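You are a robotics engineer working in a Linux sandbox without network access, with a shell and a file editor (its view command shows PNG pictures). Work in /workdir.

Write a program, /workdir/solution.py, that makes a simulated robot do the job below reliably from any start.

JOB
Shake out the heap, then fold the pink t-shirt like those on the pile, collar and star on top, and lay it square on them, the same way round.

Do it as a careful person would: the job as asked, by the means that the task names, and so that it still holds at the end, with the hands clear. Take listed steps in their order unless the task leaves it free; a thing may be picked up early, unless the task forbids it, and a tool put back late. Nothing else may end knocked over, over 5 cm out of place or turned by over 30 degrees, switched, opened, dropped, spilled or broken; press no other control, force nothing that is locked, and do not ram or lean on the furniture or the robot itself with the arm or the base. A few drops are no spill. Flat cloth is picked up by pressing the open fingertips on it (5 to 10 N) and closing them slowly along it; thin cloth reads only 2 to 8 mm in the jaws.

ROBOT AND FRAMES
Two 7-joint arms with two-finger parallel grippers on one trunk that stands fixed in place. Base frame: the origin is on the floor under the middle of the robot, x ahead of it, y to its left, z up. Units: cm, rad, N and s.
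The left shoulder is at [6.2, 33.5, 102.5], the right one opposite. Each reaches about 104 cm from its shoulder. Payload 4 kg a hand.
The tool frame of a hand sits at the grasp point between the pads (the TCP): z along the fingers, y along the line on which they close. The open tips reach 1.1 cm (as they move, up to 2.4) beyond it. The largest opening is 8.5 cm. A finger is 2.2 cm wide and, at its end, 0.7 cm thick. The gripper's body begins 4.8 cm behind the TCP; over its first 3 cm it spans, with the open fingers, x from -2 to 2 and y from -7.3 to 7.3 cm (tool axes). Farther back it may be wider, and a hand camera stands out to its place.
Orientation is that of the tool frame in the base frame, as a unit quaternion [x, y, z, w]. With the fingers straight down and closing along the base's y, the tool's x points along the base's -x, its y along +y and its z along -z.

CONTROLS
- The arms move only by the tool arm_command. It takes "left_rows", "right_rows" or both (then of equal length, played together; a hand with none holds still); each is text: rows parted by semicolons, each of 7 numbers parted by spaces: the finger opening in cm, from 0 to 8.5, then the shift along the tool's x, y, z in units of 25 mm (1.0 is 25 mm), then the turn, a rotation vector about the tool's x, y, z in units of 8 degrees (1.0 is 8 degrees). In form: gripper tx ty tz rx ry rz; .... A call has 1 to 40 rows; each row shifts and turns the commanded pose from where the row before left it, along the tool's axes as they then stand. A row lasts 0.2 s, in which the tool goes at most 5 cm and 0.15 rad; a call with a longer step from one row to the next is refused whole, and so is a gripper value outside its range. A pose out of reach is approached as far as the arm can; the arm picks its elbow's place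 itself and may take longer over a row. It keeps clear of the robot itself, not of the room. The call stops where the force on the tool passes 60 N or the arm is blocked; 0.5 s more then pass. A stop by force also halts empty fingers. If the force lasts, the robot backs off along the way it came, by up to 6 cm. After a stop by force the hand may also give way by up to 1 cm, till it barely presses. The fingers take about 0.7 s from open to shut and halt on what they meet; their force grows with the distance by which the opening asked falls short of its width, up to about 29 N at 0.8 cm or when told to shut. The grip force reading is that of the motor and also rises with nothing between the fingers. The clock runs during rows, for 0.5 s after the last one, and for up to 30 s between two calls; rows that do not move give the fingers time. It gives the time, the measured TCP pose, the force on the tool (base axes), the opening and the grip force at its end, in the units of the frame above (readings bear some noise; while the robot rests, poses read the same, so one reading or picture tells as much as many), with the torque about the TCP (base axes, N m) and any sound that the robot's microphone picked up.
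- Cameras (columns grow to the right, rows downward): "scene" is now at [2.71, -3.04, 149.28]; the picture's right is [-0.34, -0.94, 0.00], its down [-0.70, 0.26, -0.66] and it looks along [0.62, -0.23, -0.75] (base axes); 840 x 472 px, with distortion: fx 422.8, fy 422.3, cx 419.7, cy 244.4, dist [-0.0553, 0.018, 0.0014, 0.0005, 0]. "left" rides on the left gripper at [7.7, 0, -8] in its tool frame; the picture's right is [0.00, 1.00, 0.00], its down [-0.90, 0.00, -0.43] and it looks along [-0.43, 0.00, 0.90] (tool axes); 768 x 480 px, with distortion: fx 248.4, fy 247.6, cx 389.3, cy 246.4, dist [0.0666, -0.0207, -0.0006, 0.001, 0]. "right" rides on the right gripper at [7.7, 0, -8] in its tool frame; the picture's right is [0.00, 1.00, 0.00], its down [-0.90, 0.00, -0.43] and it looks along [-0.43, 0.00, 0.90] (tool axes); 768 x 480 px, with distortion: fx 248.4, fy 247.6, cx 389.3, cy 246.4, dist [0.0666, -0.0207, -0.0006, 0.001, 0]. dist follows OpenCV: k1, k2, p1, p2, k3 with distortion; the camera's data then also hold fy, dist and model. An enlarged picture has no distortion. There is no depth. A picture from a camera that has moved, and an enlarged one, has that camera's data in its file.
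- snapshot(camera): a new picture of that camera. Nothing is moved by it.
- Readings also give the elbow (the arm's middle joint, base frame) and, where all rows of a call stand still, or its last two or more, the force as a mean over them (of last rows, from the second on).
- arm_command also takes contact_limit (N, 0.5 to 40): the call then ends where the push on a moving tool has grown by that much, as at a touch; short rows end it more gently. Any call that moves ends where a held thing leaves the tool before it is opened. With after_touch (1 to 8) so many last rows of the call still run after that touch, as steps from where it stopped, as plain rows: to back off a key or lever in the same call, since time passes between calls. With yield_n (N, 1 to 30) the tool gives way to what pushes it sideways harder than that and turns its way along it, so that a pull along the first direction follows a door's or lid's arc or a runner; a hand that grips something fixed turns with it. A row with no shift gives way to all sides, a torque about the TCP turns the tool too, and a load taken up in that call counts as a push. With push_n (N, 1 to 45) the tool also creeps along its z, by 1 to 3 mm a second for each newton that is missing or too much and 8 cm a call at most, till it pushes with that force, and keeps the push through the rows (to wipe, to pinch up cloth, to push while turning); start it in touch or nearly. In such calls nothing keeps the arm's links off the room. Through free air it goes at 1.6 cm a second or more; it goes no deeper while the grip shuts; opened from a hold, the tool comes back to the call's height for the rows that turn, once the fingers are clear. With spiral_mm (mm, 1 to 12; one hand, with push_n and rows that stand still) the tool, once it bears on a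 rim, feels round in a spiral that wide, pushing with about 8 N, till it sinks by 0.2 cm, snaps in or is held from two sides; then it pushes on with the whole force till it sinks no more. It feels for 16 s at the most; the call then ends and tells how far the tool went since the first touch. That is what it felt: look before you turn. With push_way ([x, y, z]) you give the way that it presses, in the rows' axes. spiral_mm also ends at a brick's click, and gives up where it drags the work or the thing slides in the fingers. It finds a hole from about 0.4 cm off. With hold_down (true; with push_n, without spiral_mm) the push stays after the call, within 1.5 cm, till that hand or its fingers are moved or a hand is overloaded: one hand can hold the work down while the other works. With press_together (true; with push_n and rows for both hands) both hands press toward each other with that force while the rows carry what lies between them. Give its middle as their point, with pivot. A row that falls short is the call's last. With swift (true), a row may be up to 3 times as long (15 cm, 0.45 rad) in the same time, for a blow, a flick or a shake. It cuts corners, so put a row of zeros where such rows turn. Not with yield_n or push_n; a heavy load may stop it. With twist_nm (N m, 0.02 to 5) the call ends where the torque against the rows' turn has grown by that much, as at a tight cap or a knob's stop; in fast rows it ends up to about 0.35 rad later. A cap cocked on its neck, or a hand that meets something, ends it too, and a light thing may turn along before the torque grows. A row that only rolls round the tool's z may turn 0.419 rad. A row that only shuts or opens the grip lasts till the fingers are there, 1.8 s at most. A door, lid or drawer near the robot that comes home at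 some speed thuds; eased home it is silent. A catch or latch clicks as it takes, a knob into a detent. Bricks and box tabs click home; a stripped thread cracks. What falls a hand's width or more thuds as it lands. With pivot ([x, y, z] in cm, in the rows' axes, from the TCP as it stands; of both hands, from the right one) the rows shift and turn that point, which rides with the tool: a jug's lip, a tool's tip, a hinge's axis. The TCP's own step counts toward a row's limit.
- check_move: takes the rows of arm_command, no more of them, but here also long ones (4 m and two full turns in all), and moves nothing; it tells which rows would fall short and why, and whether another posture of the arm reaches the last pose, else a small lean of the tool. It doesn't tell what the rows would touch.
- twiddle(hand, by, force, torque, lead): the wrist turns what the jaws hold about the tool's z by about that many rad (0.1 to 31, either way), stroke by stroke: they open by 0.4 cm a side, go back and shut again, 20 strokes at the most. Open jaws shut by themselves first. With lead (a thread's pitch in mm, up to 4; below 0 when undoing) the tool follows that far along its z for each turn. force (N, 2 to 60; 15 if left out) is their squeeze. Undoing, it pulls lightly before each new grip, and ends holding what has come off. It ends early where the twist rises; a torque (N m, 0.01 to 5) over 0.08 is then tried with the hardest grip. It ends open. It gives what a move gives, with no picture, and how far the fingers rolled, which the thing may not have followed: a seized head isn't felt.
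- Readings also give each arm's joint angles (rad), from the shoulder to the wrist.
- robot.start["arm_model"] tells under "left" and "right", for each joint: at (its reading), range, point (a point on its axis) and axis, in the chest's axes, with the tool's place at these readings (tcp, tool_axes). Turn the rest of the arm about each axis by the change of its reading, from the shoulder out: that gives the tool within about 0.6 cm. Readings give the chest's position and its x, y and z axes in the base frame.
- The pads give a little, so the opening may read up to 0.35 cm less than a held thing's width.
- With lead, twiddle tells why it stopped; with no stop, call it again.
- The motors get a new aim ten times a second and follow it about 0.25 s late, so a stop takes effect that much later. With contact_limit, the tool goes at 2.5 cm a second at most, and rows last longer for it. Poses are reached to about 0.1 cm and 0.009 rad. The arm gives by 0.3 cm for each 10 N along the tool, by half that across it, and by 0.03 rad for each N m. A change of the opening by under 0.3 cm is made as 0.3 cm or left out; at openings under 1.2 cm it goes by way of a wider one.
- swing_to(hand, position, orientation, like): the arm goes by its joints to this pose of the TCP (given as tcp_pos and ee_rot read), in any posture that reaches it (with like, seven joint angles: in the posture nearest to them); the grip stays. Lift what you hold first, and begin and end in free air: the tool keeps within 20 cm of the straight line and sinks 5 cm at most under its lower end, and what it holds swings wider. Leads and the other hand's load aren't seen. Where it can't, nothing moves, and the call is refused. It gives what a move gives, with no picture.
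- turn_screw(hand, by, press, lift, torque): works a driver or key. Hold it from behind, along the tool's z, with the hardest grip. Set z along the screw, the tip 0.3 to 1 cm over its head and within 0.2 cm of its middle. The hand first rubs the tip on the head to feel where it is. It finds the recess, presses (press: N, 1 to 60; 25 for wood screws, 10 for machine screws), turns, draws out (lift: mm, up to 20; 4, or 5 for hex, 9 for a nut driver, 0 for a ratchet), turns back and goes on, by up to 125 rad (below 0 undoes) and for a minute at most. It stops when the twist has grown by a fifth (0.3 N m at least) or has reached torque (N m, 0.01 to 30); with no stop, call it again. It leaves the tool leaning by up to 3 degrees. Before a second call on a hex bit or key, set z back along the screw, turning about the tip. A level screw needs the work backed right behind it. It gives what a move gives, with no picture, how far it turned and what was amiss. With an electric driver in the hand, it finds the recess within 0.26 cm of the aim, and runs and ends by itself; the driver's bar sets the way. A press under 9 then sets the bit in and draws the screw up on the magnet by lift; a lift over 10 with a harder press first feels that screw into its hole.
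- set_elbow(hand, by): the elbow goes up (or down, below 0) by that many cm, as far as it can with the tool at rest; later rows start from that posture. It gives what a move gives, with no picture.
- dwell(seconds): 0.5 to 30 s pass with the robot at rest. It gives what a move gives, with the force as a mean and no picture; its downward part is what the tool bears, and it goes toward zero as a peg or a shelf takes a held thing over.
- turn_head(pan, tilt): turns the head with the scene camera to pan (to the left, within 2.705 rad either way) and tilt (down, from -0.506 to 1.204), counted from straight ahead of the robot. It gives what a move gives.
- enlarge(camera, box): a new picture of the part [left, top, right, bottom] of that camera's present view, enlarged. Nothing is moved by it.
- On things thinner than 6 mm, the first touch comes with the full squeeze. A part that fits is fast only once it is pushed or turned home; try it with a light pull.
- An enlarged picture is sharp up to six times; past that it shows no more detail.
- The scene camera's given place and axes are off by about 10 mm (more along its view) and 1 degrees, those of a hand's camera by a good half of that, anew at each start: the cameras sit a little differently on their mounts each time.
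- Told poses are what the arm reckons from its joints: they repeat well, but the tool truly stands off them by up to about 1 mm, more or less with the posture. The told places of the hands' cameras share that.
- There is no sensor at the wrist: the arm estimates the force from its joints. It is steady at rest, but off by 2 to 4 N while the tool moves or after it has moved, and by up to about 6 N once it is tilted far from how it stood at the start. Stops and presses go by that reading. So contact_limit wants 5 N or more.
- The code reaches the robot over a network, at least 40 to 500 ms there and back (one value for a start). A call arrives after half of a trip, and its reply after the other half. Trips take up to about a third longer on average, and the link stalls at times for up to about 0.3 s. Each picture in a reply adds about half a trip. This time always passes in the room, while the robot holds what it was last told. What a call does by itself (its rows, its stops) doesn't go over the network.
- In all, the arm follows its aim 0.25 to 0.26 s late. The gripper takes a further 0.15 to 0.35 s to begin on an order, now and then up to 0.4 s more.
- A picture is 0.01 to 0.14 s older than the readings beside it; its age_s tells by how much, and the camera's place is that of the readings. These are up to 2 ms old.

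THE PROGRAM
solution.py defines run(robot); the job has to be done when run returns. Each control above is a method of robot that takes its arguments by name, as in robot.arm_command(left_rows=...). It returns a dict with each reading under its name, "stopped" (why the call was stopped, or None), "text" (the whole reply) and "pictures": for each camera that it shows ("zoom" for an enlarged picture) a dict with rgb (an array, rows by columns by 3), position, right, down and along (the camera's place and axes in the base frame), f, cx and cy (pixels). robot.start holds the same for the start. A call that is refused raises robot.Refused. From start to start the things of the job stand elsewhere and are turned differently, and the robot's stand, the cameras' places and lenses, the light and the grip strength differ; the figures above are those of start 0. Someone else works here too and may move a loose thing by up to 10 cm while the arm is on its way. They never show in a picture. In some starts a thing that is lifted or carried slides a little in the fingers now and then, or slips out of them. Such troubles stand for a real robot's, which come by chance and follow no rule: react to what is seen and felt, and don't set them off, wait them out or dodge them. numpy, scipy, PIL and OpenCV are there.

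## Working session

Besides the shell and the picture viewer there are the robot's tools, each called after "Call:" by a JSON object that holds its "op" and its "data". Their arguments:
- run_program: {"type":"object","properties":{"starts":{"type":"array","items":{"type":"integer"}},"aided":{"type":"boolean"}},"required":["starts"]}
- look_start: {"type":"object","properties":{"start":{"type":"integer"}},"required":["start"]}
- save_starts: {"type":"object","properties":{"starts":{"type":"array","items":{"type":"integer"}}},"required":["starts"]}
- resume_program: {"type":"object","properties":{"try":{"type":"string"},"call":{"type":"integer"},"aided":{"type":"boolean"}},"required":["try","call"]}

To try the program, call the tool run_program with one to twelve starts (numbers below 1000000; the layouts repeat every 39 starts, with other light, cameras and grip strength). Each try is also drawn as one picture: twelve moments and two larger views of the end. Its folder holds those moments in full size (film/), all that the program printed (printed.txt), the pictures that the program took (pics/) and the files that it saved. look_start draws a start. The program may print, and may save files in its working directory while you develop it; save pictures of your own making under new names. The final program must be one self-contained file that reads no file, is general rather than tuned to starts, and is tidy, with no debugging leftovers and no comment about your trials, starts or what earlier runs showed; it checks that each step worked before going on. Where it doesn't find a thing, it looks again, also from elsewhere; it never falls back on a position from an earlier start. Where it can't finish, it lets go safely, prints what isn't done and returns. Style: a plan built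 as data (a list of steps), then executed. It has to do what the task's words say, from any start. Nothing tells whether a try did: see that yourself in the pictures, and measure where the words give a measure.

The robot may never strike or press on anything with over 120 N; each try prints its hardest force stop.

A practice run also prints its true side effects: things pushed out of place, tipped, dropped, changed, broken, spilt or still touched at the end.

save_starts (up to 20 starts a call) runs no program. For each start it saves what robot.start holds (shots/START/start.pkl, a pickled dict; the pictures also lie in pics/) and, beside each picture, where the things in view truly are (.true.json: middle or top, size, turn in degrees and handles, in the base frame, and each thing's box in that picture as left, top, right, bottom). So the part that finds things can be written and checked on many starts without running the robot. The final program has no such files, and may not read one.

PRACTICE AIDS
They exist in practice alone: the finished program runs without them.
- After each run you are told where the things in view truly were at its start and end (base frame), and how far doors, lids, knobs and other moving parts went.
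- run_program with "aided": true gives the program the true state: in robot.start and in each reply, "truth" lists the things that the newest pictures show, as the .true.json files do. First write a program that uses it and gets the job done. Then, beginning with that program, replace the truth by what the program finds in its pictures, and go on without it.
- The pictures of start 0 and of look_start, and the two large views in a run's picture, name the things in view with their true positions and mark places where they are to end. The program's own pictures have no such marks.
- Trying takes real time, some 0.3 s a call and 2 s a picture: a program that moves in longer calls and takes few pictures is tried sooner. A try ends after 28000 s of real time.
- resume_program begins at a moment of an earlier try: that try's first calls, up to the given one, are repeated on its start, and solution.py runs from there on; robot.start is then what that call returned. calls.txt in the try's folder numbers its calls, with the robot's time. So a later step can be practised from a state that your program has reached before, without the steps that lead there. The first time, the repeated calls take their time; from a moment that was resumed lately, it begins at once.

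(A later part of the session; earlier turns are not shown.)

```bash
cd /workdir; sed -n 285,490p src/c_job.py
```

```text
    def shake_out(self):
        """Lifts the heap by its top and shakes it; then again by the corner that hung lowest."""
        if not self.on_table():
            return self.fetch()
        if self.holds:
            return self.shake_by_corner()
        heap = self.outline(4.0)
        self.pinch({"right": centred_pinch(heap.near(heap.points.mean(0) + self.chance.uniform(-1, 1, 2)), 20, 0, TABLE + 2.8)})
        self.shake_and_trail("right")

    def shaken_out(self):
        return len(self.holds) >= 2

    def on_table(self):
        """Whether the shirt was seen, and not in the air in front of the table."""
        return self.outline(0.5) and self.shirt.points[:, 0].min() > FRONT - 8

    def fetch(self):
        """Looks again for a shirt that was not seen on the table, and takes it off the pile if it lies there."""
        self.survey()
        if self.shirt and not self.on_table():
            raise Trouble("the shirt has caught on a hand, or is off the table")
        if not self.shirt:
            pile = self.measure_pile()
            if pile and pile.top < self.pile.top + 1:
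                raise Trouble("the shirt is not in view")
            self.pinch({"left": centred_pinch(self.pile.frame.origin - (3, 0), 0, 0, self.pile.top + 0.8)})
            self.shake_and_trail("left")

    def shake_by_corner(self):
        """Lifts the shirt by the corner farthest from where it was held, and shakes it."""
        held = self.let_go_at or [self.shirt.points.mean(0)]
        places = [*self.shirt.tips(), (self.shirt.near(self.shirt.points.mean(0)), way(0))]
        choices = [(cost - distance(xy, held).min() / 5 + 2 * (hand == "left") + self.chance.uniform(0, 0.5), hand, pinch) for xy, inward in places
                   for hand in HANDS for cost, pinch, _ in self.pinch_choices(hand, xy, wrap(2 * bearing(inward)) / 2)]
        if not choices:
            raise Trouble("the shirt is out of reach")
        _, hand, pinch = min(choices, key=lambda choice: choice[0])
        self.pinch({hand: pinch})
        self.shake_and_trail(hand)

    def abreast(self, span, x, height, lean, pace=FAST, lane=None):
        """A leg to where the hands hold the shirt side by side."""
        leftmost = MIRROR[0][1] - 8.5 if lane else min(MIRROR[0][1] - 9.5, self.pile_edge - 5)
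        lane = lane or Frame(np.array([0, self.middle]), 0)
        aside = max(lane.place((x, span / 2))[1] - leftmost, 0)
        for lean in range(lean, 80, 2):
            poses = {hand: tips_at(lane.place((x, SIDE[hand] * span / 2 - aside)), TABLE + height, facing(lane.angle - 15 * SIDE[hand], lean))
                     for hand in HANDS}
            if all(in_reach(hand, pose) for hand, pose in poses.items()):
                break
        return Leg(poses, pace)

    def hold_up(self, pinches, slack, widest, height):
        """Lifts the shirt with both hands, draws it taut and shakes it. Gives its span, its length and whether the star shows."""
        self.pinch(pinches)
        self.laid = None
        lifts = [Leg({hand: raised(self.arms.told[hand], lift) for hand in HANDS}, FAST) for lift in (3, 12)]
        self.arms.move(lifts + [self.abreast(slack, HANG_X, height, 25, 10.0)] + [Leg({}, FAST)])
        self.check_hold(HANDS)
        self.arms.play([self.abreast(widest, HANG_X, height, 25, 1.0)], contact_limit=5)
        span = self.tips("left")[1] - self.tips("right")[1] - 1.0
        log("SPAN", span)  #D
        shake = [self.abreast(span - 1, HANG_X, height + step, 25) for step in (-8, 3, -8)]
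        self.arms.move(shake + [self.abreast(span, HANG_X, height, 25)] + [Leg({}, FAST)] * 2)
        self.check_hold(HANDS)
        return span, *self.hang()

    def lay_backwards(self, span, length, lane=None):
        """Lays the hanging shirt down towards the robot."""
        near = FRONT + (4.5 if length > 33 else 8)
        far = min(BACK - 3, near + length + 7)
        stops = ((far, length + 2, 25), (far, length, 25), (far - 3, length - 3.5, 25), ((far + near) / 2, length / 2 - 2, 25), (near + 1.5, 2, 5), (near, 0.4, 5))
        self.lay([self.abreast(span, *stop, BRISK, lane) for stop in stops])

    def lay_forwards(self, span):
        """Lowers the shirt in front of the table and draws it over the edge, so that it comes to lie smooth."""
        stops = ((FRONT - 7, 45, 10), (FRONT - 7, 16, 0), (FRONT + 5, 9, 0), (HEM_X - 10, 3, 10), (HEM_X - 2.5, 1, 20), (HEM_X - 2, 0.3, 20))
        self.lay([self.abreast(span, *stop, BRISK + 1, self.lane) for stop in stops])

    def lay_sideways(self, span, length, by_hem):
        """Lays the shirt down a quarter turned, with the hem to the left, so that the hands can change sides."""
        left_end = min(self.pile_edge - 7, 8.0)
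        start, end = (-20.0, left_end) if by_hem else (left_end, -20.0)

        def at(y, height, turned=1.0):
            line = way(90 + 90 * turned) * span / 2
            centre = np.array([HANG_X + turned * (FRONT + 5 + span / 2 - HANG_X), y])
            lean = np.interp(height, (10, 40), (0, 25))
            return Leg({"left": carrying("left", centre + line, TABLE + height, -15 + 45 * turned, lean, np.interp(y, (-26, 8), (-35, -15)) * turned),
                        "right": carrying("right", centre - line, TABLE + height, 15 + 25 * turned, 25)}, 8.0)

        way_on = np.sign(end - start)
        legs = [at((self.middle + start) / 2, length + 4, 0.5), at(start, length + 2)]
        if by_hem:
            legs += [at(start - 6, length - 6), at(start - 6, 22), at((start + end) / 2, 9)]
        else:
            legs += [at(start, length), at(start + 3 * way_on, length - 3.5), at(end, length - abs(end - start) - 2)]
        self.lay(legs + [at(end, 2.5), at(end, 0.5)])

    def shows(self, patterns):
        """The frames in which the outline shows one of the patterns, the likeliest first; mostly it lies the way it was laid."""
        weights = {None: 1.0} if self.laid is None else {None: 1.3, self.laid: 0.62}
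        matches = sorted(((weights[about] * misfit, frame) for about in weights for pattern in patterns
                          for misfit, frame in self.shirt.matches(pattern, about)), key=lambda match: match[0])
        log("SHOWS", len(patterns), [(round(float(m), 2), round(f.angle)) for m, f in matches[:3]])  #D
        return [frame for misfit, frame in matches[:3] if misfit < 1.1]

    def hem_pinches(self):
        """Pinches of the hem's corners, if the hem shows; one that is hard to get at is taken farther along the hem."""
        for frame in self.shows([HEM]):
            corners = [self.shirt.corner(frame.place((LENGTH, side * HALF_WIDTH)), unit(-1.2 * frame.along - side * frame.across)) for side in (1, -1)]
            corners.sort(key=lambda corner: corner[1])
            for inset in (0, 2.5, 5):
                cost, pinches = self.pair_pinches([corners[0] + inset * unit(corners[1] - corners[0]), corners[1]])
                log("hem", inset, cost)  #D
                if cost < HIGHEST_COST:
                    return pinches

    def shoulder_pinches(self):
        """Pinches of the shoulders, if the top edge shows."""
        for frame in self.shows(TOPS):
            for down, across in ((6.9, 15.0), (6.2, 12.5)):
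                cost, pinches = self.pair_pinches([self.shirt.near(frame.place((down, side * across))) for side in (1, -1)])
                log("top", across, cost)  #D
                if cost < HIGHEST_COST:
                    return pinches

    def corner_pinches(self):
        """Pinches of the two ends of a trailed shirt, or of two neighbouring corners of a half open one."""
        wanted = 60 if self.holds[-1] == "one hand" else 2 * HALF_WIDTH
        choices = []
        for points in itertools.combinations([xy for xy, _ in self.shirt.tips()], 2):
            apart = distance(*points)
            repeated = len(self.let_go_at) == 2 and all(distance(self.let_go_at, point).min() < 6 for point in points)
            if apart > 24 and not repeated:
                like_hem = wanted < 60 and apart < 31 and self.shirt.straight(*points)
                choices.append((abs(apart - wanted) - 4 * like_hem + self.chance.uniform(0, 2 + len(self.holds) / 2), points))
        best = (np.inf, None)
        for misfit, points in sorted(choices, key=lambda choice: choice[0]):
            if misfit < best[0]:
                cost, pinches = self.pair_pinches(points)
                if cost < HIGHEST_COST and misfit + cost / 2 < best[0]:
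                    best = (misfit + cost / 2, pinches)
        return best[1]

    def repeats(self, hold):
        return len(list(itertools.takewhile(hold.__eq__, reversed(self.holds))))

    def face_down(self):
        return not self.shirt.star and (self.laid == 0 or area(self.shirt.mask) > 1000)

    def star_ahead(self, pinches):
        """Whether the star is to be expected on the robot's side when the shirt is lifted by these pinches."""
        left, right = (pinches[hand].xy for hand in HANDS)
        body_beyond = (self.shirt.points.mean(0) - left) @ way(bearing(left - right) - 90) > 0
        return body_beyond == self.face_down()

    def spread_by_hem(self, pinches):
        self.holds.append("hem")
        span, _, star = self.hold_up(pinches, 21, 30, 46)
        if star:
            self.lay_sideways(span, LENGTH - 2, True)
        else:
            self.lay_forwards(span)
        self.laid = 90 if star else 0

    def spread_by_shoulders(self, pinches):
        self.holds.append("shoulders")
        under_collar = self.face_down() and self.star_ahead(pinches)
        span, _, star = self.hold_up(pinches, 23, 34, 43)
        if star or under_collar:
            self.lay_backwards(span, LENGTH - 6.5, self.lane)
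        else:
            self.lay_sideways(span, LENGTH - 6.5, False)
        self.laid = 0 if star or under_collar else 90

    def spread_by_corners(self, pinches):
        self.holds.append("corners")
        apart = distance(pinches["left"].xy, pinches["right"].xy)
        span, length, _ = self.hold_up(pinches, apart - 4, min(apart + 12, 54), 38 if apart > 33 else 46)
        self.lay_backwards(min(span, self.pile_edge + 31), np.clip(length, 18, 38))

    def spread(self):
        """Takes the shirt by the best two places that show, and lays it down more open than it was.

        Hem and shoulders take turns, as each hold smooths the other end. The shirt comes to lie face down
        with the hem at the back if it hangs by the hem with the star away, or by the shoulders with the star ahead.
        """
        if not self.on_table():
            return self.fetch()
        choices = [(-2.9, self.shake_by_corner, ())]
        if "one hand" in self.holds[-10:]:
            if pinches := self.hem_pinches():
                choices.append((2 * (not self.star_ahead(pinches)) - 1.5 * self.repeats("hem"), self.spread_by_hem, [pinches]))
            if pinches := self.shoulder_pinches():
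                choices.append((2 * self.star_ahead(pinches) - 1.5 * self.repeats("shoulders") - 0.1, self.spread_by_shoulders, [pinches]))
            if max(choice[0] for choice in choices) < -1.2 and self.repeats("corners") < 4 and (pinches := self.corner_pinches()):
                choices.append((-1.2, self.spread_by_corners, [pinches]))
        _, action, arguments = max(choices, key=lambda choice: choice[0])
        log({"spread_by_hem": "HEM", "spread_by_shoulders": "TOP", "spread_by_corners": "PAIR"}.get(action.__name__, "SINGLE"), self.face_down(), [(c[0], c[1].__name__[10:]) for c in choices[1:]])  #D
        action(*arguments)

    def lies_flat(self):
        """Whether the shirt lies open, smooth and face down, with the hem at the back; notes its frame."""
```

```bash
cd /workdir; cat src/a_base.py; cat dev/resume.py; cat dev/resume.json
```

```text
"""Shake out the pink t-shirt, fold it like those on the pile and lay it on them.

Lengths are in cm and angles in degrees, in the robot's base frame.
"""
import itertools
import os, time  #D
from collections import namedtuple

import cv2
import numpy as np
from scipy import ndimage, optimize
from scipy.spatial.transform import Rotation

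HANDS = ("left", "right")
SIDE = {"left": 1, "right": -1}
OTHER = {"left": "right", "right": "left"}
UP = np.array([0.0, 0.0, 1.0])

# The fixed furniture: the table's top and front edge, the back of its free part,
# and the boxes (low corner, high corner) that the hands keep out of.
TABLE, FRONT, BACK = 77.0, 50.0, 93.5
EXTRACTOR = ((73.5, -58.0, TABLE), (95.0, -29.5, TABLE + 7))
MIRROR = ((83.0, 21.0, TABLE), (105.0, 70.0, TABLE + 55))
SUNDRIES = ((BACK, -70.0, TABLE), (110.0, 70.0, TABLE + 5))

_log = open("log.txt", "w") if "runs" in os.getcwd() else None  #D
def log(*a): print(*[np.round(v, 2).tolist() if isinstance(v, (np.ndarray, float, np.floating)) else v for v in a], file=_log, flush=True)  #D
START = int(os.getcwd().split("start")[-1]) if _log else int(os.environ.get("START", 0))  #D


class Trouble(Exception):
    """A step has not had the result that it should have."""


# ---------------------------------------------------------------- geometry

def unit(vector):
    return np.asarray(vector, float) / max(np.linalg.norm(vector), 1e-9)


def way(angle):
    return np.array([np.cos(np.radians(angle)), np.sin(np.radians(angle))])


def bearing(vector):
    return float(np.degrees(np.arctan2(vector[1], vector[0])))


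def wrap(angle):
    return (angle + 180) % 360 - 180


def distance(a, b):
    return np.linalg.norm(np.subtract(a, b), axis=-1)


class Frame(namedtuple("Frame", "origin angle")):
    """Axes on the table: along the angle, and to the left of it."""

    @property
    def along(self):
        return way(self.angle)

    @property
    def across(self):
        return way(self.angle + 90)

    def place(self, points):
        return self.origin + np.asarray(points) @ np.array([self.along, self.across])

    def measure(self, points):
        return (np.asarray(points) - self.origin) @ np.array([self.along, self.across]).T


# ---------------------------------------------------------------- poses of the hands

Pose = namedtuple("Pose", "pos rot gap")
Leg = namedtuple("Leg", "poses pace")  # hand -> Pose, and the most cm in one row
FAST, BRISK, GENTLE = 12.0, 6.0, 3.0
UPPER_ARM, FOREARM, WRIST_TO_TCP, WRIST_REACH = 42.1, 31.4, 31.0, 70.5


def shoulder(hand):
    return np.array([6.2, 33.5 * SIDE[hand], 102.5])


def aimed(fingers, camera_side):
    """The tool's orientation from the way its fingers point and the side its camera is on."""
    z = unit(fingers)
    x = unit(camera_side - (camera_side @ z) * z)
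    return Rotation.from_matrix(np.column_stack([x, np.cross(z, x), z]))


def slanted(heading, lean, tilt=0.0):
    """Fingers that lean from straight down towards the heading, and tilt to the left of it."""
    return np.r_[np.tan(np.radians(lean)) * way(heading) + np.tan(np.radians(tilt)) * way(heading + 90), -1]


def facing(heading, lean, tilt=0.0):
    return aimed(slanted(heading, lean, tilt), np.r_[way(heading), 0])


def tips_at(xy, z, rot, gap=0.0):
    """The pose with the middle of the finger tips over xy and their lowest corner at z."""
    length = np.sqrt(5.7 ** 2 - (gap / 2 - 0.55) ** 2) - 3.3
    x_axis, y_axis, z_axis = rot.as_matrix().T
    drop = 1.1 * abs(x_axis[2]) + (gap / 2 + 0.7) * abs(y_axis[2])
    return Pose(np.r_[xy, z + drop] - length * z_axis, rot, gap)


def raised(pose, height):
    return pose._replace(pos=pose.pos + height * UP)


def wrist(pose):
    return pose.pos - pose.rot.apply([0, 0, WRIST_TO_TCP])


def elbow(hand, pose):
    line = wrist(pose) - shoulder(hand)
    span = min(np.linalg.norm(line), UPPER_ARM + FOREARM)
    along = (UPPER_ARM ** 2 - FOREARM ** 2 + span ** 2) / (2 * span)
    lift = np.sqrt(max(UPPER_ARM ** 2 - along ** 2, 0))
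    line = unit(line)
    return shoulder(hand) + along * line + lift * unit(UP - line[2] * line)


def in_reach(hand, pose):
    return distance(wrist(pose), shoulder(hand)) < WRIST_REACH


def across_chest(hand, pose):
    """Whether the arm would have to reach so far to the other side that it meets the trunk."""
    return SIDE[hand] * bearing(wrist(pose) - shoulder(hand)) < -42


def reaching(hand, xy, z, fingers, camera_side, gap=0.0):
    """Like tips_at, but the fingers swing away from the shoulder as far as reach demands."""
    outward = unit(np.r_[xy, z] - shoulder(hand))
    for share in np.arange(0, 4, 0.04):
        pose = tips_at(xy, z, aimed(unit(fingers) + share * outward, camera_side), gap)
        if in_reach(hand, pose):
            break
    return pose


def carrying(hand, xy, z, heading, lean, tilt=0.0):
    return reaching(hand, xy, z, slanted(heading, lean, tilt), np.r_[way(heading), 0])


# Balls (x, y, z, radius) in the tool's frame that cover the gripper, its camera and the wrist.
HAND_BALLS = np.array([(0, -2.3, 1.2, 1.3), (0, 2.3, 1.2, 1.3), (0, -2, -1, 1.6), (0, 2, -1, 1.6), (0, -4, -6, 2.4), (0, 4, -6, 2.4),
                       (7.7, -3, -9.5, 2.3), (7.7, 3, -9.5, 2.3), *((0, 0, -back, 4.7) for back in (11, 16, 21, 26, 31))])


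def balls(hand, pose):
    centres = np.vstack([pose.pos + pose.rot.apply(HAND_BALLS[:, :3]), np.linspace(wrist(pose), elbow(hand, pose), 7)])
    return centres, np.r_[HAND_BALLS[:, 3], np.full(7, 5.2)]


def gap_between(first, second):
    return (distance(first[0][:, None], second[0]) - first[1][:, None] - second[1]).min()


def gap_to_boxes(body, boxes):
    centres, radii = body
    return min((distance(centres, np.clip(centres, low, high)) - radii).min() for low, high in boxes)


def between(start, end, share):
    turn = (start.rot.inv() * end.rot).as_rotvec()
    return Pose(start.pos + share * (end.pos - start.pos), start.rot * Rotation.from_rotvec(share * turn), end.gap)


def clearance(start, legs):
    """The least distance between the two arms on their way through the legs."""
    least = np.inf
    for leg in legs:
        end = {**start, **leg.poses}
        for share in np.linspace(0.125, 1, 8):
            least = min(least, gap_between(*(balls(h, between(start[h], end[h], share)) for h in HANDS)))
        start = end
    return least


class Arms:
    """Plays legs of motion, and keeps track of the poses that the robot was told."""

    def __init__(self, robot):
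        self.robot = robot
        self.reading = robot.start
        self.told = {hand: self.measured(hand, min(robot.start[hand + "_finger_gap"], 8.5)) for hand in HANDS}
        self.count = 0  #D

    def call(self, control, **arguments):
        began = time.time()  #D
        reply = getattr(self.robot, control)(**arguments)
        if "left_tcp_pos" in reply:
            self.reading = reply
        self.count += 1  #D
        for q in (reply.get("truth") or []) if reply.get("pictures") else []:  #D
            if q["name"] == "pink t-shirt": log("  T", self.count, arguments.get("camera"), q["own_corners"], q["neck"], q["lies_open"], q["top_z"], {k: v for k, v in q.items() if k not in ("name", "own_corners", "neck", "lies_open", "top_z", "box", "centre")})  #D
        if control not in ("snapshot", "enlarge"): log(f"#{self.count} t={reply.get('time_s')} n={next((len(v.split(';')) for k, v in arguments.items() if 'rows' in k), 0)} real={time.time() - began:.0f} {(reply.get('stopped') or '')[:70]}", *(f"{h[0]}:{reply.get(h + '_tcp_pos')} g{reply.get(h + '_finger_gap')} F{reply.get(h + '_contact_force')} q{reply.get(h + '_joint angles')[5:]}" for h in HANDS if h + "_rows" in arguments))  #D
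        else: log("  P", self.count, control, arguments.get("camera"))  #D
        return reply

    def measured(self, hand, gap):
        return Pose(np.array(self.reading[hand + "_tcp_pos"], float), Rotation.from_quat(self.reading[hand + "_ee_rot"]), gap)

    def holding(self):
        return [hand for hand in HANDS if self.told[hand].gap == 0 and self.reading[hand + "_finger_gap"] > 0.1]

    def rows(self, leg, hands):
        goals = {hand: leg.poses.get(hand, self.told[hand]) for hand in hands}
        turns = {hand: (self.told[hand].rot.inv() * goals[hand].rot).as_rotvec() for hand in hands}
        length = max(max(distance(goals[hand].pos, self.told[hand].pos), np.linalg.norm(turns[hand]) / 0.033) for hand in hands)
        count = max(1, int(np.ceil(length / leg.pace)))
        for index in range(count):
            row = {}
            for hand in hands:
                start, turn = self.told[hand], turns[hand] / count
                shift = (start.rot * Rotation.from_rotvec(turn * index)).inv().apply(goals[hand].pos - start.pos) / count
                row[hand] = np.r_[goals[hand].gap, shift / 2.5, np.degrees(turn) / 8]
            yield row
        self.told.update(goals)

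    def play(self, legs, **options):
        """Runs the legs; False if the robot stopped on the way."""
        hands = [hand for hand in HANDS if any(hand in leg.poses for leg in legs)]
        rows = [row for leg in legs for row in self.rows(leg, hands)]
        for first in range(0, len(rows), 40):
            part = rows[first:first + 40]
            texts = {hand + "_rows": ";".join(" ".join(f"{value:.4f}" for value in row[hand]) for row in part) for hand in hands}
            swift = any(np.linalg.norm(row[hand][1:4]) > 1.99 or np.linalg.norm(row[hand][4:]) > 1.07 for row in part for hand in hands)
            reply = self.call("arm_command", **texts, **options, **({"swift": True} if swift else {}))
            stopped = reply["stopped"] or "out of reach" in reply["text"]
            if stopped:
                break
        missed = max(distance(self.measured(hand, 0).pos, self.told[hand].pos) for hand in hands)
        if missed > 1.1 and "contact_limit" not in options or "out of reach" in reply["text"]: log("   MISSED", missed, {h: np.round(self.told[h].pos, 1).tolist() for h in hands}, [l for l in reply["text"].splitlines() if "reach" in l])  #D
        twist = max((self.measured(h, 0).rot.inv() * self.told[h].rot).magnitude() for h in hands)  #D
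        if twist > 0.05: log("   TWIST", twist)  #D
        if stopped or missed > 2.5:
            for hand in hands:
                shut = self.reading[hand + "_finger_gap"] < 2
                self.told[hand] = self.measured(hand, 0.0 if shut else min(self.reading[hand + "_finger_gap"], 8.5))
            return False
        return True

    def move(self, legs):
        if not self.play(legs):
            raise Trouble("an arm stopped on its way, or the cloth slipped")

    def swing(self, hand, pose, like):
        """Takes the hand to the pose by the arm's joints, into a posture like the given one."""
        self.call("swing_to", hand=hand, position=pose.pos.tolist(), orientation=pose.rot.as_quat().tolist(), like=like)
        log("SWING", hand, self.reading[hand + "_joint angles"], self.reading[hand + "_tcp_pos"])  #D
        self.told[hand] = self.measured(hand, self.told[hand].gap)

    def route(self, start, goals):
        """Legs to the goals: both arms at once, or one after the other where they would meet."""
        orders = [[Leg(goals, FAST)]]
        if len(goals) == 2:
            orders += [[Leg({hand: goals[hand]}, FAST) for hand in order] for order in (HANDS, HANDS[::-1])]
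        return max(orders, key=lambda legs: min(clearance(start, legs), 4.0))

    def look(self, camera):
        return self.call("snapshot", camera=camera)["pictures"][camera]


import sys,re,json; sys.path.insert(0,'/workdir/dev'); import data2
cfg=json.load(open('/workdir/dev/resume.json'))[str(START)]
base='/workdir/runs/'+cfg['run']; L=open(base+'/log.txt').read().splitlines()
job.errors=dict(zip(HANDS,[np.array(json.loads(l[6:l.index(']')+1])) for l in L if l.startswith('mount')]))
v=[float(x) for x in re.findall(r'-?[\d.]+',[l for l in L if l.startswith('pile')][0])]
f=Frame(np.array(v[:2]),v[2]); job.pile=Pile(f,v[3],v[4],v[5],f.place(v[6:8]),None)
job.holds=['one hand','one hand','hem']
for l in L:
    if l.startswith(('mount','pile')): log(l)
    if l.startswith('pile'): break
if 'flat' in cfg:
    job.seen=data2.pic([e for e in data2.surveys(base) if e['call']==cfg['flat']][0]); log('flat',job.lies_flat())
index=cfg['index']; G['TIME_ALLOWED']=cfg.get('time',0)
if 'stop' in cfg: del PLAN[cfg['stop']:]
job.survey()
{"50":{"run":"012_start50","index":2,"time":160}}
```

```bash
cd /workdir; cat src/b_see.py; cat /tmp/ed1.py; ls runs | tail -20
```

```text
# ---------------------------------------------------------------- pictures

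CELL = 0.25
GRID = np.stack(np.meshgrid(np.arange(40, 100, CELL), np.arange(-60, 60, CELL), indexing="ij"), -1)


def axes(picture):
    return np.array([picture["right"], picture["down"], picture["along"]], float).T


def remounted(picture, error):
    """The picture with its camera shifted by error[:3] and turned by error[3:] hundredths of a radian."""
    right, down, along = (axes(picture) @ Rotation.from_rotvec(error[3:] / 100).as_matrix()).T
    return dict(picture, position=picture["position"] + axes(picture) @ error[:3], right=right, down=down, along=along)


def pixels(picture, points):
    local = (points - np.asarray(picture["position"])) @ axes(picture)
    depth = np.maximum(local[..., 2], 1e-3)
    x, y = local[..., 0] / depth, local[..., 1] / depth
    r2 = np.minimum(x * x + y * y, 4)
    k1, k2, p1, p2 = picture["dist"][:4]
    radial = 1 + k1 * r2 + k2 * r2 * r2
    column = picture["cx"] + picture["f"] * (x * radial + 2 * p1 * x * y + p2 * (r2 + 2 * x * x))
    row = picture["cy"] + picture["fy"] * (y * radial + p1 * (r2 + 2 * y * y) + 2 * p2 * x * y)
    return np.where((r2 > 3.6)[..., None], -1e4, np.stack([column, row], -1)).astype(np.float32)


def sample(picture, points):
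    """The colours that the picture shows at a grid of points in space; black where it doesn't see them."""
    return cv2.remap(picture["rgb"], pixels(picture, points), None, cv2.INTER_LINEAR)


def from_above(picture, z):
    return sample(picture, np.dstack([GRID, np.full(GRID.shape[:2], z)]))


def colours(rgb):
    """Masks of the shirts' pink and of the stars' cream."""
    hue, saturation, value = cv2.split(cv2.cvtColor(cv2.GaussianBlur(rgb, (0, 0), 1).astype(np.float32) / 255, cv2.COLOR_RGB2HSV))
    hue = wrap(hue)
    return ((hue > -55) & (hue < 6) & (saturation > 0.22) & (value > 0.12),
            (hue > 22) & (hue < 80) & (saturation > 0.08) & (saturation < 0.5) & (value > 0.3))


def morphed(mask, operation, radius):
    size = 2 * round(radius / CELL) + 1
    return cv2.morphologyEx(mask.astype(np.uint8), operation, cv2.getStructuringElement(cv2.MORPH_ELLIPSE, (size, size))) > 0


def blobs(mask, least):
    """The mask's connected parts of at least that area, the largest first."""
    labels, _ = ndimage.label(mask)
    areas = np.bincount(labels.ravel())[1:] * CELL ** 2
    return [labels == index + 1 for index in np.argsort(-areas) if areas[index] >= least]


def area(mask):
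    return mask.sum() * CELL ** 2


def mount_error(pictures):
    """How a hand's camera sits off its told place, from the points that its pictures have in common."""
    found = []
    for picture in pictures:
        grey = cv2.resize(cv2.cvtColor(from_above(picture, TABLE), cv2.COLOR_RGB2GRAY), None, fx=2, fy=2, interpolation=cv2.INTER_CUBIC)
        keys, looks = cv2.SIFT_create(1500, contrastThreshold=0.015).detectAndCompute(grey, cv2.erode(np.uint8(grey > 0), np.ones((9, 9))))
        spots = GRID[0, 0] + (np.array([key.pt[::-1] for key in keys]).reshape(-1, 2) - 0.5) / 2 * CELL
        found.append(((np.c_[spots, np.full(len(spots), TABLE)] - picture["position"]) @ axes(picture), looks))
    matches = []
    for i, j in itertools.combinations(range(len(pictures)), 2):
        if min(len(found[i][0]), len(found[j][0])) > 1:
            pairs = cv2.BFMatcher().knnMatch(found[i][1], found[j][1], k=2)
            pairs = [best for best, second in pairs if best.distance < 0.78 * second.distance]
            matches.append((i, j, found[i][0][[pair.queryIdx for pair in pairs]], found[j][0][[pair.trainIdx for pair in pairs]]))

    def misses(error):
        """By how much the two rays of each match miss each other."""
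        cameras = [remounted(picture, error) for picture in pictures]
        normals = [(np.cross(a @ axes(cameras[i]).T, b @ axes(cameras[j]).T), cameras[j]["position"] - cameras[i]["position"])
                   for i, j, a, b in matches]
        return np.concatenate([[]] + [normal @ base / (np.linalg.norm(normal, axis=1) + 1e-6) for normal, base in normals])

    def residuals(error, scale):
        miss = misses(error)[near] / scale
        return np.r_[np.sign(miss) * np.sqrt(np.log1p(miss ** 2)), error[:3] / 0.5, error[3:]]

    error = np.zeros(6)
    near = abs(misses(error)) < 3
    for scale in (1.0, 0.4, 0.15):
        error = optimize.least_squares(residuals, error, args=(scale,)).x
    log("mount", error, near.sum(), (abs(misses(error)) < 0.25).sum())  #D
    if (abs(misses(error)) < 0.25).sum() < 40:
        raise Trouble("the camera's pictures have too little in common")
    return error


def trace(corners, spacing):
    corners = np.array(corners, float)
    sides = [np.linspace(a, b, max(1, round(distance(a, b) / spacing)), endpoint=False) for a, b in zip(corners, corners[1:])]
    return np.concatenate(sides + [corners[-1:]])


def patch(downs, acrosses):
    return np.array(list(itertools.product(downs, acrosses)), float)


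# Parts of a flat t-shirt, as (down from the collar, across): a stretch of its outline, points that
# lie within it, and the misfit up to which an outline counts as showing that part.
Pattern = namedtuple("Pattern", "line body limit")
LENGTH, HALF_WIDTH, COLLAR_TIPS = 44.5, 15.3, 1.0
NECKLINE = [(4.6, -13.6), (0.3, -5.2), (1.4, -2), (1.4, 2), (0.3, 5.2), (4.6, 13.6)]
HEM = Pattern(trace([(30, -HALF_WIDTH), (LENGTH, -HALF_WIDTH), (LENGTH, HALF_WIDTH), (30, HALF_WIDTH)], 1.5),
              patch((27, 32, 37, 42), (-12, -6, 0, 6, 12)), 0.55)
SLEEVE = Pattern(trace([(5.5, -15), *NECKLINE[1:], (11.5, 24.7), (19.8, 19), (18.6, 15.5), (26, 15.5)], 1.2),
                 np.vstack([patch((7, 11), (-10, -5, 0, 5, 10)), patch((15, 19), (0, 6, 12))]), 0.5)
NECK = Pattern(trace(NECKLINE, 0.7), patch((8, 12), (-6, 0, 6)), 0.4)
TOPS = (SLEEVE, Pattern(SLEEVE.line * (1, -1), SLEEVE.body * (1, -1), SLEEVE.limit),
        Pattern(trace([(7.5, -18), *NECKLINE, (7.5, 18)], 1.0), patch((8, 12), (-12, -6, 0, 6, 12)), 0.36))


class Outline:
    """A piece of cloth as seen from above."""

    def __init__(self, pink, cream=False):
        self.mask = ndimage.binary_fill_holes(pink)
        self.star = area(self.mask & ~pink & cream) > 0.7
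        self.points = GRID[self.mask]
        self.depths = CELL * np.where(self.mask, ndimage.distance_transform_edt(self.mask) - 0.5,
                                      0.5 - ndimage.distance_transform_edt(~self.mask))
        contour = max(cv2.findContours(self.mask.astype(np.uint8), cv2.RETR_EXTERNAL, cv2.CHAIN_APPROX_NONE)[0], key=len)
        self.rim = GRID[contour[:, 0, 1], contour[:, 0, 0]]

    def depth(self, points):
        """How far the points lie within the outline."""
        cells = np.moveaxis((np.asarray(points) - GRID[0, 0]) / CELL, -1, 0)
        return ndimage.map_coordinates(self.depths, cells, order=1, mode="nearest")

    def edge(self, point, direction):
        """How far it is from the point to the outline, going in that direction."""
        steps = np.arange(0, 60, 0.1)
        return steps[np.argmax(self.depth(point + steps[:, None] * direction) < 0)]

    def misfits(self, pattern, trials):
        """The pattern's misfit, as a share of its limit, in each trial frame (x, y, angle in thirds)."""
        x, y, turn = np.atleast_2d(trials).T[..., None]
        cos, sin = np.cos(np.radians(3 * turn)), np.sin(np.radians(3 * turn))
        line, body = (self.depth(np.stack([x + cos * a - sin * b, y + sin * a + cos * b], -1)) for a, b in (pattern.line.T, pattern.body.T))
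        return (np.minimum(abs(line), 3).mean(1) + np.clip(1 - body, 0, 3).mean(1)) / pattern.limit

    def fit(self, pattern, frame):
        """The least misfit of the pattern near that frame, and the frame that has it."""
        start = np.r_[frame.origin, frame.angle / 3]
        best = optimize.minimize(lambda trial: self.misfits(pattern, trial)[0], start, method="Nelder-Mead",
                                 options=dict(initial_simplex=start + np.eye(4, 3), xatol=0.05, fatol=0.004))
        return best.fun, Frame(best.x[:2], wrap(3 * best.x[2]))

    def matches(self, pattern, about=None):
        """The best fits of the pattern all round the outline: turned every way, or about as given."""
        angles = np.arange(0, 360, 6.0) if about is None else about + np.arange(-18, 19, 6.0)
        anchors = np.array([Frame(0, angle).place(pattern.line[len(pattern.line) // 2]) for angle in angles])
        trials = np.concatenate([np.c_[point - anchors, angles / 3] for point in self.rim[::5]])
        starts = []
        for trial in trials[np.argsort(self.misfits(pattern, trials))[:40]]:
            if all(distance(trial, start) > 5 for start in starts):
                starts.append(trial)
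        return sorted((self.fit(pattern, Frame(start[:2], 3 * start[2])) for start in starts[:3]), key=lambda fit: fit[0])

    def box(self):
        """The rectangle that its sides follow: a frame in the middle that runs away from the robot, length and width."""
        slope_x, slope_y = np.gradient(ndimage.gaussian_filter(self.mask.astype(float), 1 / CELL))
        slopes = slope_x + 1j * slope_y
        frame = Frame(self.points.mean(0), np.degrees(np.angle((slopes ** 4).sum())) / 4)
        half = np.percentile(abs(frame.measure(self.points)), 95, axis=0)
        shares = np.linspace(-0.7, 0.7, 9)
        far, near = (np.median([self.edge(frame.place((0, share * half[1])), sign * frame.along) for share in shares]) for sign in (1, -1))
        left, right = (np.median([self.edge(frame.place((share * half[0], 0)), sign * frame.across) for share in shares]) for sign in (1, -1))
        return Frame(frame.place(((far - near) / 2, (left - right) / 2)), frame.angle), far + near, left + right

    def near(self, point, depth=1.3):
        """The place nearest to the point where the fingers can press the cloth on the table."""
        places = self.points[(self.depths[self.mask] >= depth) & (self.points[:, 0] > FRONT + 2)]
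        if not len(places):
            raise Trouble("no part of the shirt lies on the table")
        return places[np.argmin(distance(places, point))]

    def corner(self, point, inward):
        """The place to pinch the corner that lies about at the point."""
        close = distance(self.rim, point) < distance(self.rim, point).min() + 4
        return self.near(self.rim[close][np.argmin(self.rim[close] @ inward)] + 2.0 * inward, 1.0)

    def straight(self, first, second):
        """Whether an edge of the cloth runs along the line between two pinching places."""
        return abs(self.depth(np.linspace(first, second, 15)) - 1.2).max() < 1.5

    def tips(self):
        """The outline's corners, the sharpest first, each as a place to pinch it and the way into the cloth."""
        cover = np.array([(distance(self.points, point) < 4.5).sum() for point in self.rim[::2]]) * CELL ** 2 / (np.pi * 4.5 ** 2)
        corners = []
        for index in np.argsort(cover):
            point = self.rim[::2][index]
            if (cover[index] < 0.38 or len(corners) < 2) and all(distance(point, other) > 6 for other in corners):
                corners.append(point)
        inwards = [unit(self.points[distance(self.points, point) < 5].mean(0) - point) for point in corners]
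        return [(self.near(point + 2.2 * inward, 0.8), inward) for point, inward in zip(corners, inwards)]


# The frame has its origin in the middle of the top shirt and runs towards the collar.
Pile = namedtuple("Pile", "frame length width top star rim")


def starred_blob(picture, z):
    """The squarest pink thing on the table with a star on it, and that star, as masks; or None."""
    pink, _ = colours(from_above(picture, z))
    found = []
    for blob in blobs(pink & (GRID[..., 0] < MIRROR[0][0] + 2), 250):
        whole = ndimage.binary_fill_holes(blob)
        squareness = area(whole) / np.prod(cv2.minAreaRect(np.float32(GRID[whole]))[1])
        stars = blobs(whole & ~blob, 20)
        if stars and squareness > 0.76:
            found.append((squareness, whole, stars[0]))
    return max(found, key=lambda thing: thing[0])[1:] if found else None


def find_pile(beside, above):
    """The pile in two pictures, or None. Its top is at the height where they agree on the place of its star."""
    heights = TABLE + 2, TABLE + 6
    views = [starred_blob(picture, z) for z in heights for picture in (beside, above)]
    if not all(views):
        return None
    stars = [GRID[star].mean(0) for _, star in views]
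    low, high = stars[0] - stars[1], stars[2] - stars[3]
    top = heights[0] + (heights[1] - heights[0]) * (low @ (low - high)) / ((low - high) @ (low - high))
    found = starred_blob(above, top - 1)
    if not found:
        return None
    outline, star = Outline(found[0]), GRID[found[1]].mean(0)
    frame, length, width = outline.box()
    log("pile", frame.origin, frame.angle, length, width, top, "star", frame.measure(star), area(found[1]))  #D
    return Pile(frame, length, width, top, star, outline.rim)


def pile_corners(pile, margin=0.0):
    return pile.frame.place(patch((-1, 1), (-1, 1)) * (pile.length / 2 + margin, pile.width / 2 + margin))


def stacked_neatly(before, after):
    """Whether the pile has grown by a shirt that lies like the one below it, with nothing sticking out."""
    edges = abs(before.frame.measure(pile_corners(after)) - before.frame.measure(pile_corners(before))).max()
    size = max(abs(after.length - before.length), abs(after.width - before.width))
    along, across = after.frame.measure(after.rim).T
    sticks_out = max(abs(across).max() - after.width / 2, -along.min() - after.length / 2, along.max() - after.length / 2 - COLLAR_TIPS)
    star = abs(before.frame.measure(after.star) - before.frame.measure(before.star))
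    log("NEAT? rise", after.top - before.top, "edges", edges, "size", after.length - before.length, after.width - before.width, "sticks", sticks_out, "star", before.frame.measure(after.star) - before.frame.measure(before.star), "centre", before.frame.measure(after.frame.origin), "turn", after.frame.angle - before.frame.angle)  #D
    return 1.0 < after.top - before.top < 4.7 and edges < 2.3 and size < 2.3 and sticks_out < 1.4 and star[0] < 5.5 and star[1] < 2.2


def pile_shadow(pile, picture):
    """What the pile covers of the table in a picture, as a mask."""
    corners = pile_corners(pile, 1.0)
    eye = np.asarray(picture["position"])
    cast = eye[:2] + (corners - eye[:2]) * (eye[2] - TABLE) / (eye[2] - pile.top)
    cells = np.int32(np.rint((np.vstack([corners, cast]) - GRID[0, 0]) / CELL))[:, ::-1]
    return cv2.fillConvexPoly(np.zeros(GRID.shape[:2], np.uint8), cv2.convexHull(np.ascontiguousarray(cells)), 1) > 0


def find_shirt(picture, pile, height=0.5):
    """The outline of the loose shirt, or None."""
    pink, cream = colours(from_above(picture, TABLE + height))
    x, y = GRID[..., 0], GRID[..., 1]
    pink &= ~pile_shadow(pile, picture) & (x < BACK + 2)
    pink &= ~((x > EXTRACTOR[0][0]) & (y < EXTRACTOR[1][1])) & ~((x > MIRROR[0][0]) & (y > MIRROR[0][1]))
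    found = blobs(morphed(pink, cv2.MORPH_OPEN, 0.3), 100)
    return Outline(found[0], cream) if found else None


def hanging(picture, tips):
    """How far the cloth hangs below the finger tips (a list of points), and whether its star shows."""
    x, y, z = np.mean(tips, axis=0)
    half = np.ptp(np.array(tips)[:, 1]) / 2 + (3 if len(tips) == 2 else 12)
    ys, zs = np.meshgrid(np.arange(y - half, y + half, CELL), np.arange(z + 3, TABLE - 5, -CELL))
    pink, cream = colours(sample(picture, np.dstack([np.full_like(ys, x), ys, zs])))
    found = blobs(morphed(pink, cv2.MORPH_OPEN, 0.75), 60)
    if not found:
        return 0.0, False
    flanked = np.maximum.accumulate(found[0], axis=1) & np.maximum.accumulate(found[0][:, ::-1], axis=1)[:, ::-1]
    top = np.argmax(found[0][:, abs(ys[0] - y) < 8].mean(axis=1) > 0.5)
    star = flanked & cream & (abs(ys - y) < 8) & (zs < zs[top, 0]) & (zs > zs[found[0]].min() + 4)
    return z - zs[found[0]].min(), bool(blobs(morphed(star, cv2.MORPH_OPEN, 0.75), 8))


import re
def sub(f,a,b,n=1):
    s=open(f).read(); assert s.count(a)>=1,(f,a); assert n==0 or s.count(a)==n,(f,a,s.count(a)); open(f,'w').write(s.replace(a,b))
A,B,C=('/workdir/src/'+n+'.py' for n in('a_base','b_see','c_job'))
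012_start55
012_start56
012_start57
012_start58
013_start50
014_start50
015_start50
016_start50
017_start59
017_start60
017_start61
017_start62
017_start63
017_start64
017_start65
017_start66
017_start67
017_start68
017_start69
017_start70
```

```bash
cd /workdir; grep -n "STEP\|^#\|  P\|NEAT\|BUNDLE\|FLAT" runs/017_start68/log.txt | tail -62 | cut -c1-220; ls runs/017_start68 runs/017_start68/pics | tail -60; tail -30 runs/017_start68/calls.txt | cut -c1-200
```

```text
155:#66 t=184.2 n=22 real=36  l:[57.67, -3.79, 116.41] g8.52 F[1.7, -2.3, -0.7] q[1.36, -0.487] r:[49.68, -45.26, 111.42] g8.52 F[0.2, 0.1, -1.7] q[1.203, 0.817]
157:  P 67 snapshot left
159:  P 68 snapshot scene
165:STEP turn the left corner in 184.2
167:#69 t=189.0 n=14 real=16  l:[87.65, 10.42, 79.9] g0.15 F[0.1, 0.8, 5.0] q[0.803, -0.202] r:[49.64, -45.18, 111.48] g8.52 F[-0.7, -1.1, -1.6] q[1.203, 0.813]
169:  P 70 snapshot left
170:#71 t=194.7 n=20 real=39  l:[57.65, -3.7, 116.5] g8.52 F[0.8, -1.7, -1.3] q[1.349, -0.475] r:[49.65, -45.19, 111.47] g8.52 F[-1.4, -0.6, -1.5] q[1.203, 0.813]
172:  P 72 snapshot left
174:  P 73 snapshot scene
180:STEP fold the right side in 194.7
182:#74 t=199.8 n=14 real=31  l:[49.54, 35.23, 111.62] g8.52 F[2.2, -2.6, -0.6] q[1.15, 0.572] r:[58.69, -19.13, 79.75] g0.36 F[-1.1, -2.2, 8.2] q[0.834, -0.365]
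184:  P 75 snapshot right
185:#76 t=202.2 n=6 real=33  r:[57.61, -4.83, 82.61] g0.33 F[-0.7, -0.9, -1.1] q[1.002, -0.581]
187:  P 77 snapshot right
190:#78 t=204.4 n=1 real=26  r:[57.61, -3.42, 82.65] g0.33 F[-2.1, -1.0, -1.0] q[1.018, -0.599]
192:  P 79 snapshot right
195:#80 t=205.8 n=1 real=17  r:[57.64, -2.2, 82.71] g0.33 F[-0.2, -0.5, -1.1] q[1.035, -0.614]
197:  P 81 snapshot right
200:#82 t=211.3 n=13 real=34  l:[57.66, -3.75, 116.45] g8.52 F[1.1, -1.1, -0.6] q[1.363, -0.489] r:[49.67, -45.16, 111.45] g8.52 F[-0.2, -0.7, -0.6] q[1.211, 0.84]
202:  P 83 snapshot left
204:  P 84 snapshot scene
210:STEP fold the left side in 211.3
212:#85 t=215.7 n=13 real=31  l:[60.58, 12.68, 79.71] g0.36 F[1.4, 1.0, 9.1] q[0.922, -0.368] r:[49.68, -45.15, 111.48] g8.52 F[-0.6, -1.6, -1.8] q[1.211, 0.838]
214:  P 86 snapshot left
215:#87 t=218.8 n=6 real=34  l:[59.29, -2.44, 83.48] g0.36 F[1.0, -1.8, -0.7] q[1.155, -0.585]
217:  P 88 snapshot left
220:#89 t=220.6 n=1 real=16  l:[59.3, -3.9, 83.46] g0.36 F[1.6, -1.7, 2.5] q[1.183, -0.604]
222:  P 90 snapshot left
225:#91 t=221.9 n=1 real=13  l:[59.29, -4.67, 83.42] g0.36 F[1.0, 0.0, 0.6] q[1.196, -0.613]
227:  P 92 snapshot left
230:#93 t=226.7 n=11 real=34  l:[57.63, -3.8, 116.35] g8.52 F[0.6, -2.2, 0.5] q[1.358, -0.478] r:[49.69, -45.15, 111.48] g8.52 F[-0.6, -1.6, -2.6] q[1.211, 0.838]
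232:  P 94 snapshot left
234:  P 95 snapshot scene
238:BUNDLE [22.12, 0.21] 0.92 18.8 -1.5 0.94 42.1
239:STEP fold the hem to the collar 226.7
241:#96 t=231.9 n=15 real=34  l:[83.53, 9.46, 91.73] g4.08 F[2.8, -1.4, 0.4] q[0.986, -0.23] r:[86.08, -8.69, 79.95] g0.24 F[0.4, -3.3, 0.8] q[0.747, 0.096]
243:  P 97 snapshot right
244:#98 t=234.4 n=6 real=41  r:[86.93, -10.24, 81.21] g0.21 F[0.3, -3.0, -2.8] q[0.831, 0.264]
246:#99 t=237.5 n=11 real=48  l:[86.13, 2.52, 80.03] g0.24 F[0.2, -2.4, 4.9] q[0.756, -0.026] r:[86.9, -10.22, 81.16] g0.21 F[-0.8, -3.0, -3.1] q[0.834, 0.264]
248:  P 100 snapshot left
249:#101 t=247.4 n=40 real=134  l:[56.16, 0.52, 107.08] g8.52 F[-0.3, -2.0, 0.6] q[0.518, 1.089] r:[51.32, -31.48, 104.33] g8.52 F[0.9, -0.2, -3.0] q[0.763, 1.599]
250:#102 t=250.1 n=4 real=5  l:[57.63, -3.81, 116.38] g8.52 F[1.8, 0.1, 0.0] q[1.344, -0.326] r:[49.61, -45.14, 111.52] g8.52 F[0.1, -0.2, -1.9] q[1.196, 0.763]
252:  P 103 snapshot left
254:  P 104 snapshot scene
256:BUNDLE [12.16, -0.03] 0.42 -1.5 -0.8 0.97 22.4
257:STEP lay it on the pile 250.1
258:#105 t=252.5 n=3 real=2  l:[62.71, 17.85, 108.81] g8.52 F[1.5, -1.3, 1.6] q[1.3, -0.162] r:[49.61, -45.14, 111.54] g8.52 F[1.4, -0.9, -2.3] q[1.192, 0.756]
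260:  P 106 snapshot left
261:#107 t=254.3 n=3 real=2  l:[62.66, 31.91, 108.89] g8.52 F[1.4, -2.0, 0.0] q[1.264, 0.138] r:[49.62, -45.1, 111.54] g8.52 F[-1.3, -0.7, -1.7] q[1.192, 0.754]
263:  P 108 snapshot left
266:#109 t=260.3 n=18 real=52  l:[66.31, 3.37, 80.42] g0.75 F[2.9, -3.3, 7.2] q[1.131, -1.388] r:[66.06, -10.93, 80.28] g0.75 F[2.3, -0.7, 5.0] q[1.103, -1.087]
267:#110 t=264.4 n=17 real=78  l:[75.36, 38.9, 103.72] g0.72 F[1.4, -1.7, -1.0] q[1.414, -0.935] r:[74.24, 24.42, 103.35] g0.72 F[-0.8, -1.5, -3.6] q[0.745, -1.738]
269:  P 111 enlarge scene
271:  P 112 snapshot right
272:#113 t=273.6 n=29 real=99  l:[62.79, 17.91, 108.83] g8.52 F[0.6, -0.7, -0.5] q[1.302, -0.154] r:[49.54, -45.23, 111.48] g8.52 F[-0.4, -0.1, -1.1] q[1.185, 0.658]
274:  P 114 snapshot left
275:#115 t=275.5 n=3 real=2  l:[62.7, 31.94, 108.88] g8.52 F[1.1, 0.8, -0.9] q[1.26, 0.126] r:[49.58, -45.2, 111.5] g8.52 F[-1.9, -1.6, -1.9] q[1.185, 0.654]
277:  P 116 snapshot left
280:  P 117 enlarge scene
281:NEAT? rise 3.57 edges 0.91 size 0.3 0.5 sticks 0.35 star [0.83, -0.15] centre [0.1, -0.36] turn -1.61
283:STEP take the hands away 275.5
284:#118 t=278.1 n=2 real=2  l:[49.5, 35.16, 111.54] g8.52 F[0.9, -2.4, 1.7] q[1.152, 0.599] r:[49.6, -45.14, 111.47] g8.52 F[-0.1, -1.6, -1.7] q[1.185, 0.654]
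081_scene.json
081_scene.png
083_right.json
083_right.png
086_left.json
086_left.png
087_scene.json
087_scene.png
089_left.json
089_left.png
092_left.json
092_left.png
093_scene.json
093_scene.png
095_right.json
095_right.png
097_right.json
097_right.png
099_right.json
099_right.png
102_right.json
102_right.png
104_left.json
104_left.png
105_scene.json
105_scene.png
107_left.json
107_left.png
109_left.json
109_left.png
111_left.json
111_left.png
113_left.json
113_left.png
116_left.json
116_left.png
117_scene.json
117_scene.png
119_right.json
119_right.png
122_left.json
122_left.png
126_left.json
126_left.png
127_scene.json
127_scene.png
129_left.json
129_left.png
131_left.json
131_left.png
135_zoom.json
135_zoom.png
136_right.json
136_right.png
138_left.json
138_left.png
140_left.json
140_left.png
141_zoom.json
141_zoom.png
89 220.6 s arm_command
90 220.8 s snapshot
91 221.9 s arm_command
92 222.2 s snapshot
93 226.7 s arm_command
94 226.9 s snapshot
95 227.3 s snapshot
96 231.9 s arm_command
97 232.2 s snapshot
98 234.4 s arm_command
99 237.5 s arm_command
100 237.7 s snapshot
101 247.4 s arm_command
102 250.1 s arm_command
103 250.3 s snapshot
104 250.7 s snapshot
105 252.5 s arm_command
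106 252.8 s snapshot
107 254.3 s arm_command
108 254.6 s snapshot
109 260.3 s arm_command
110 264.4 s arm_command
111 264.7 s enlarge
112 265.1 s snapshot
113 273.6 s arm_command
114 273.9 s snapshot
115 275.5 s arm_command
116 275.8 s snapshot
117 276.3 s enlarge
118 278.1 s arm_command
```

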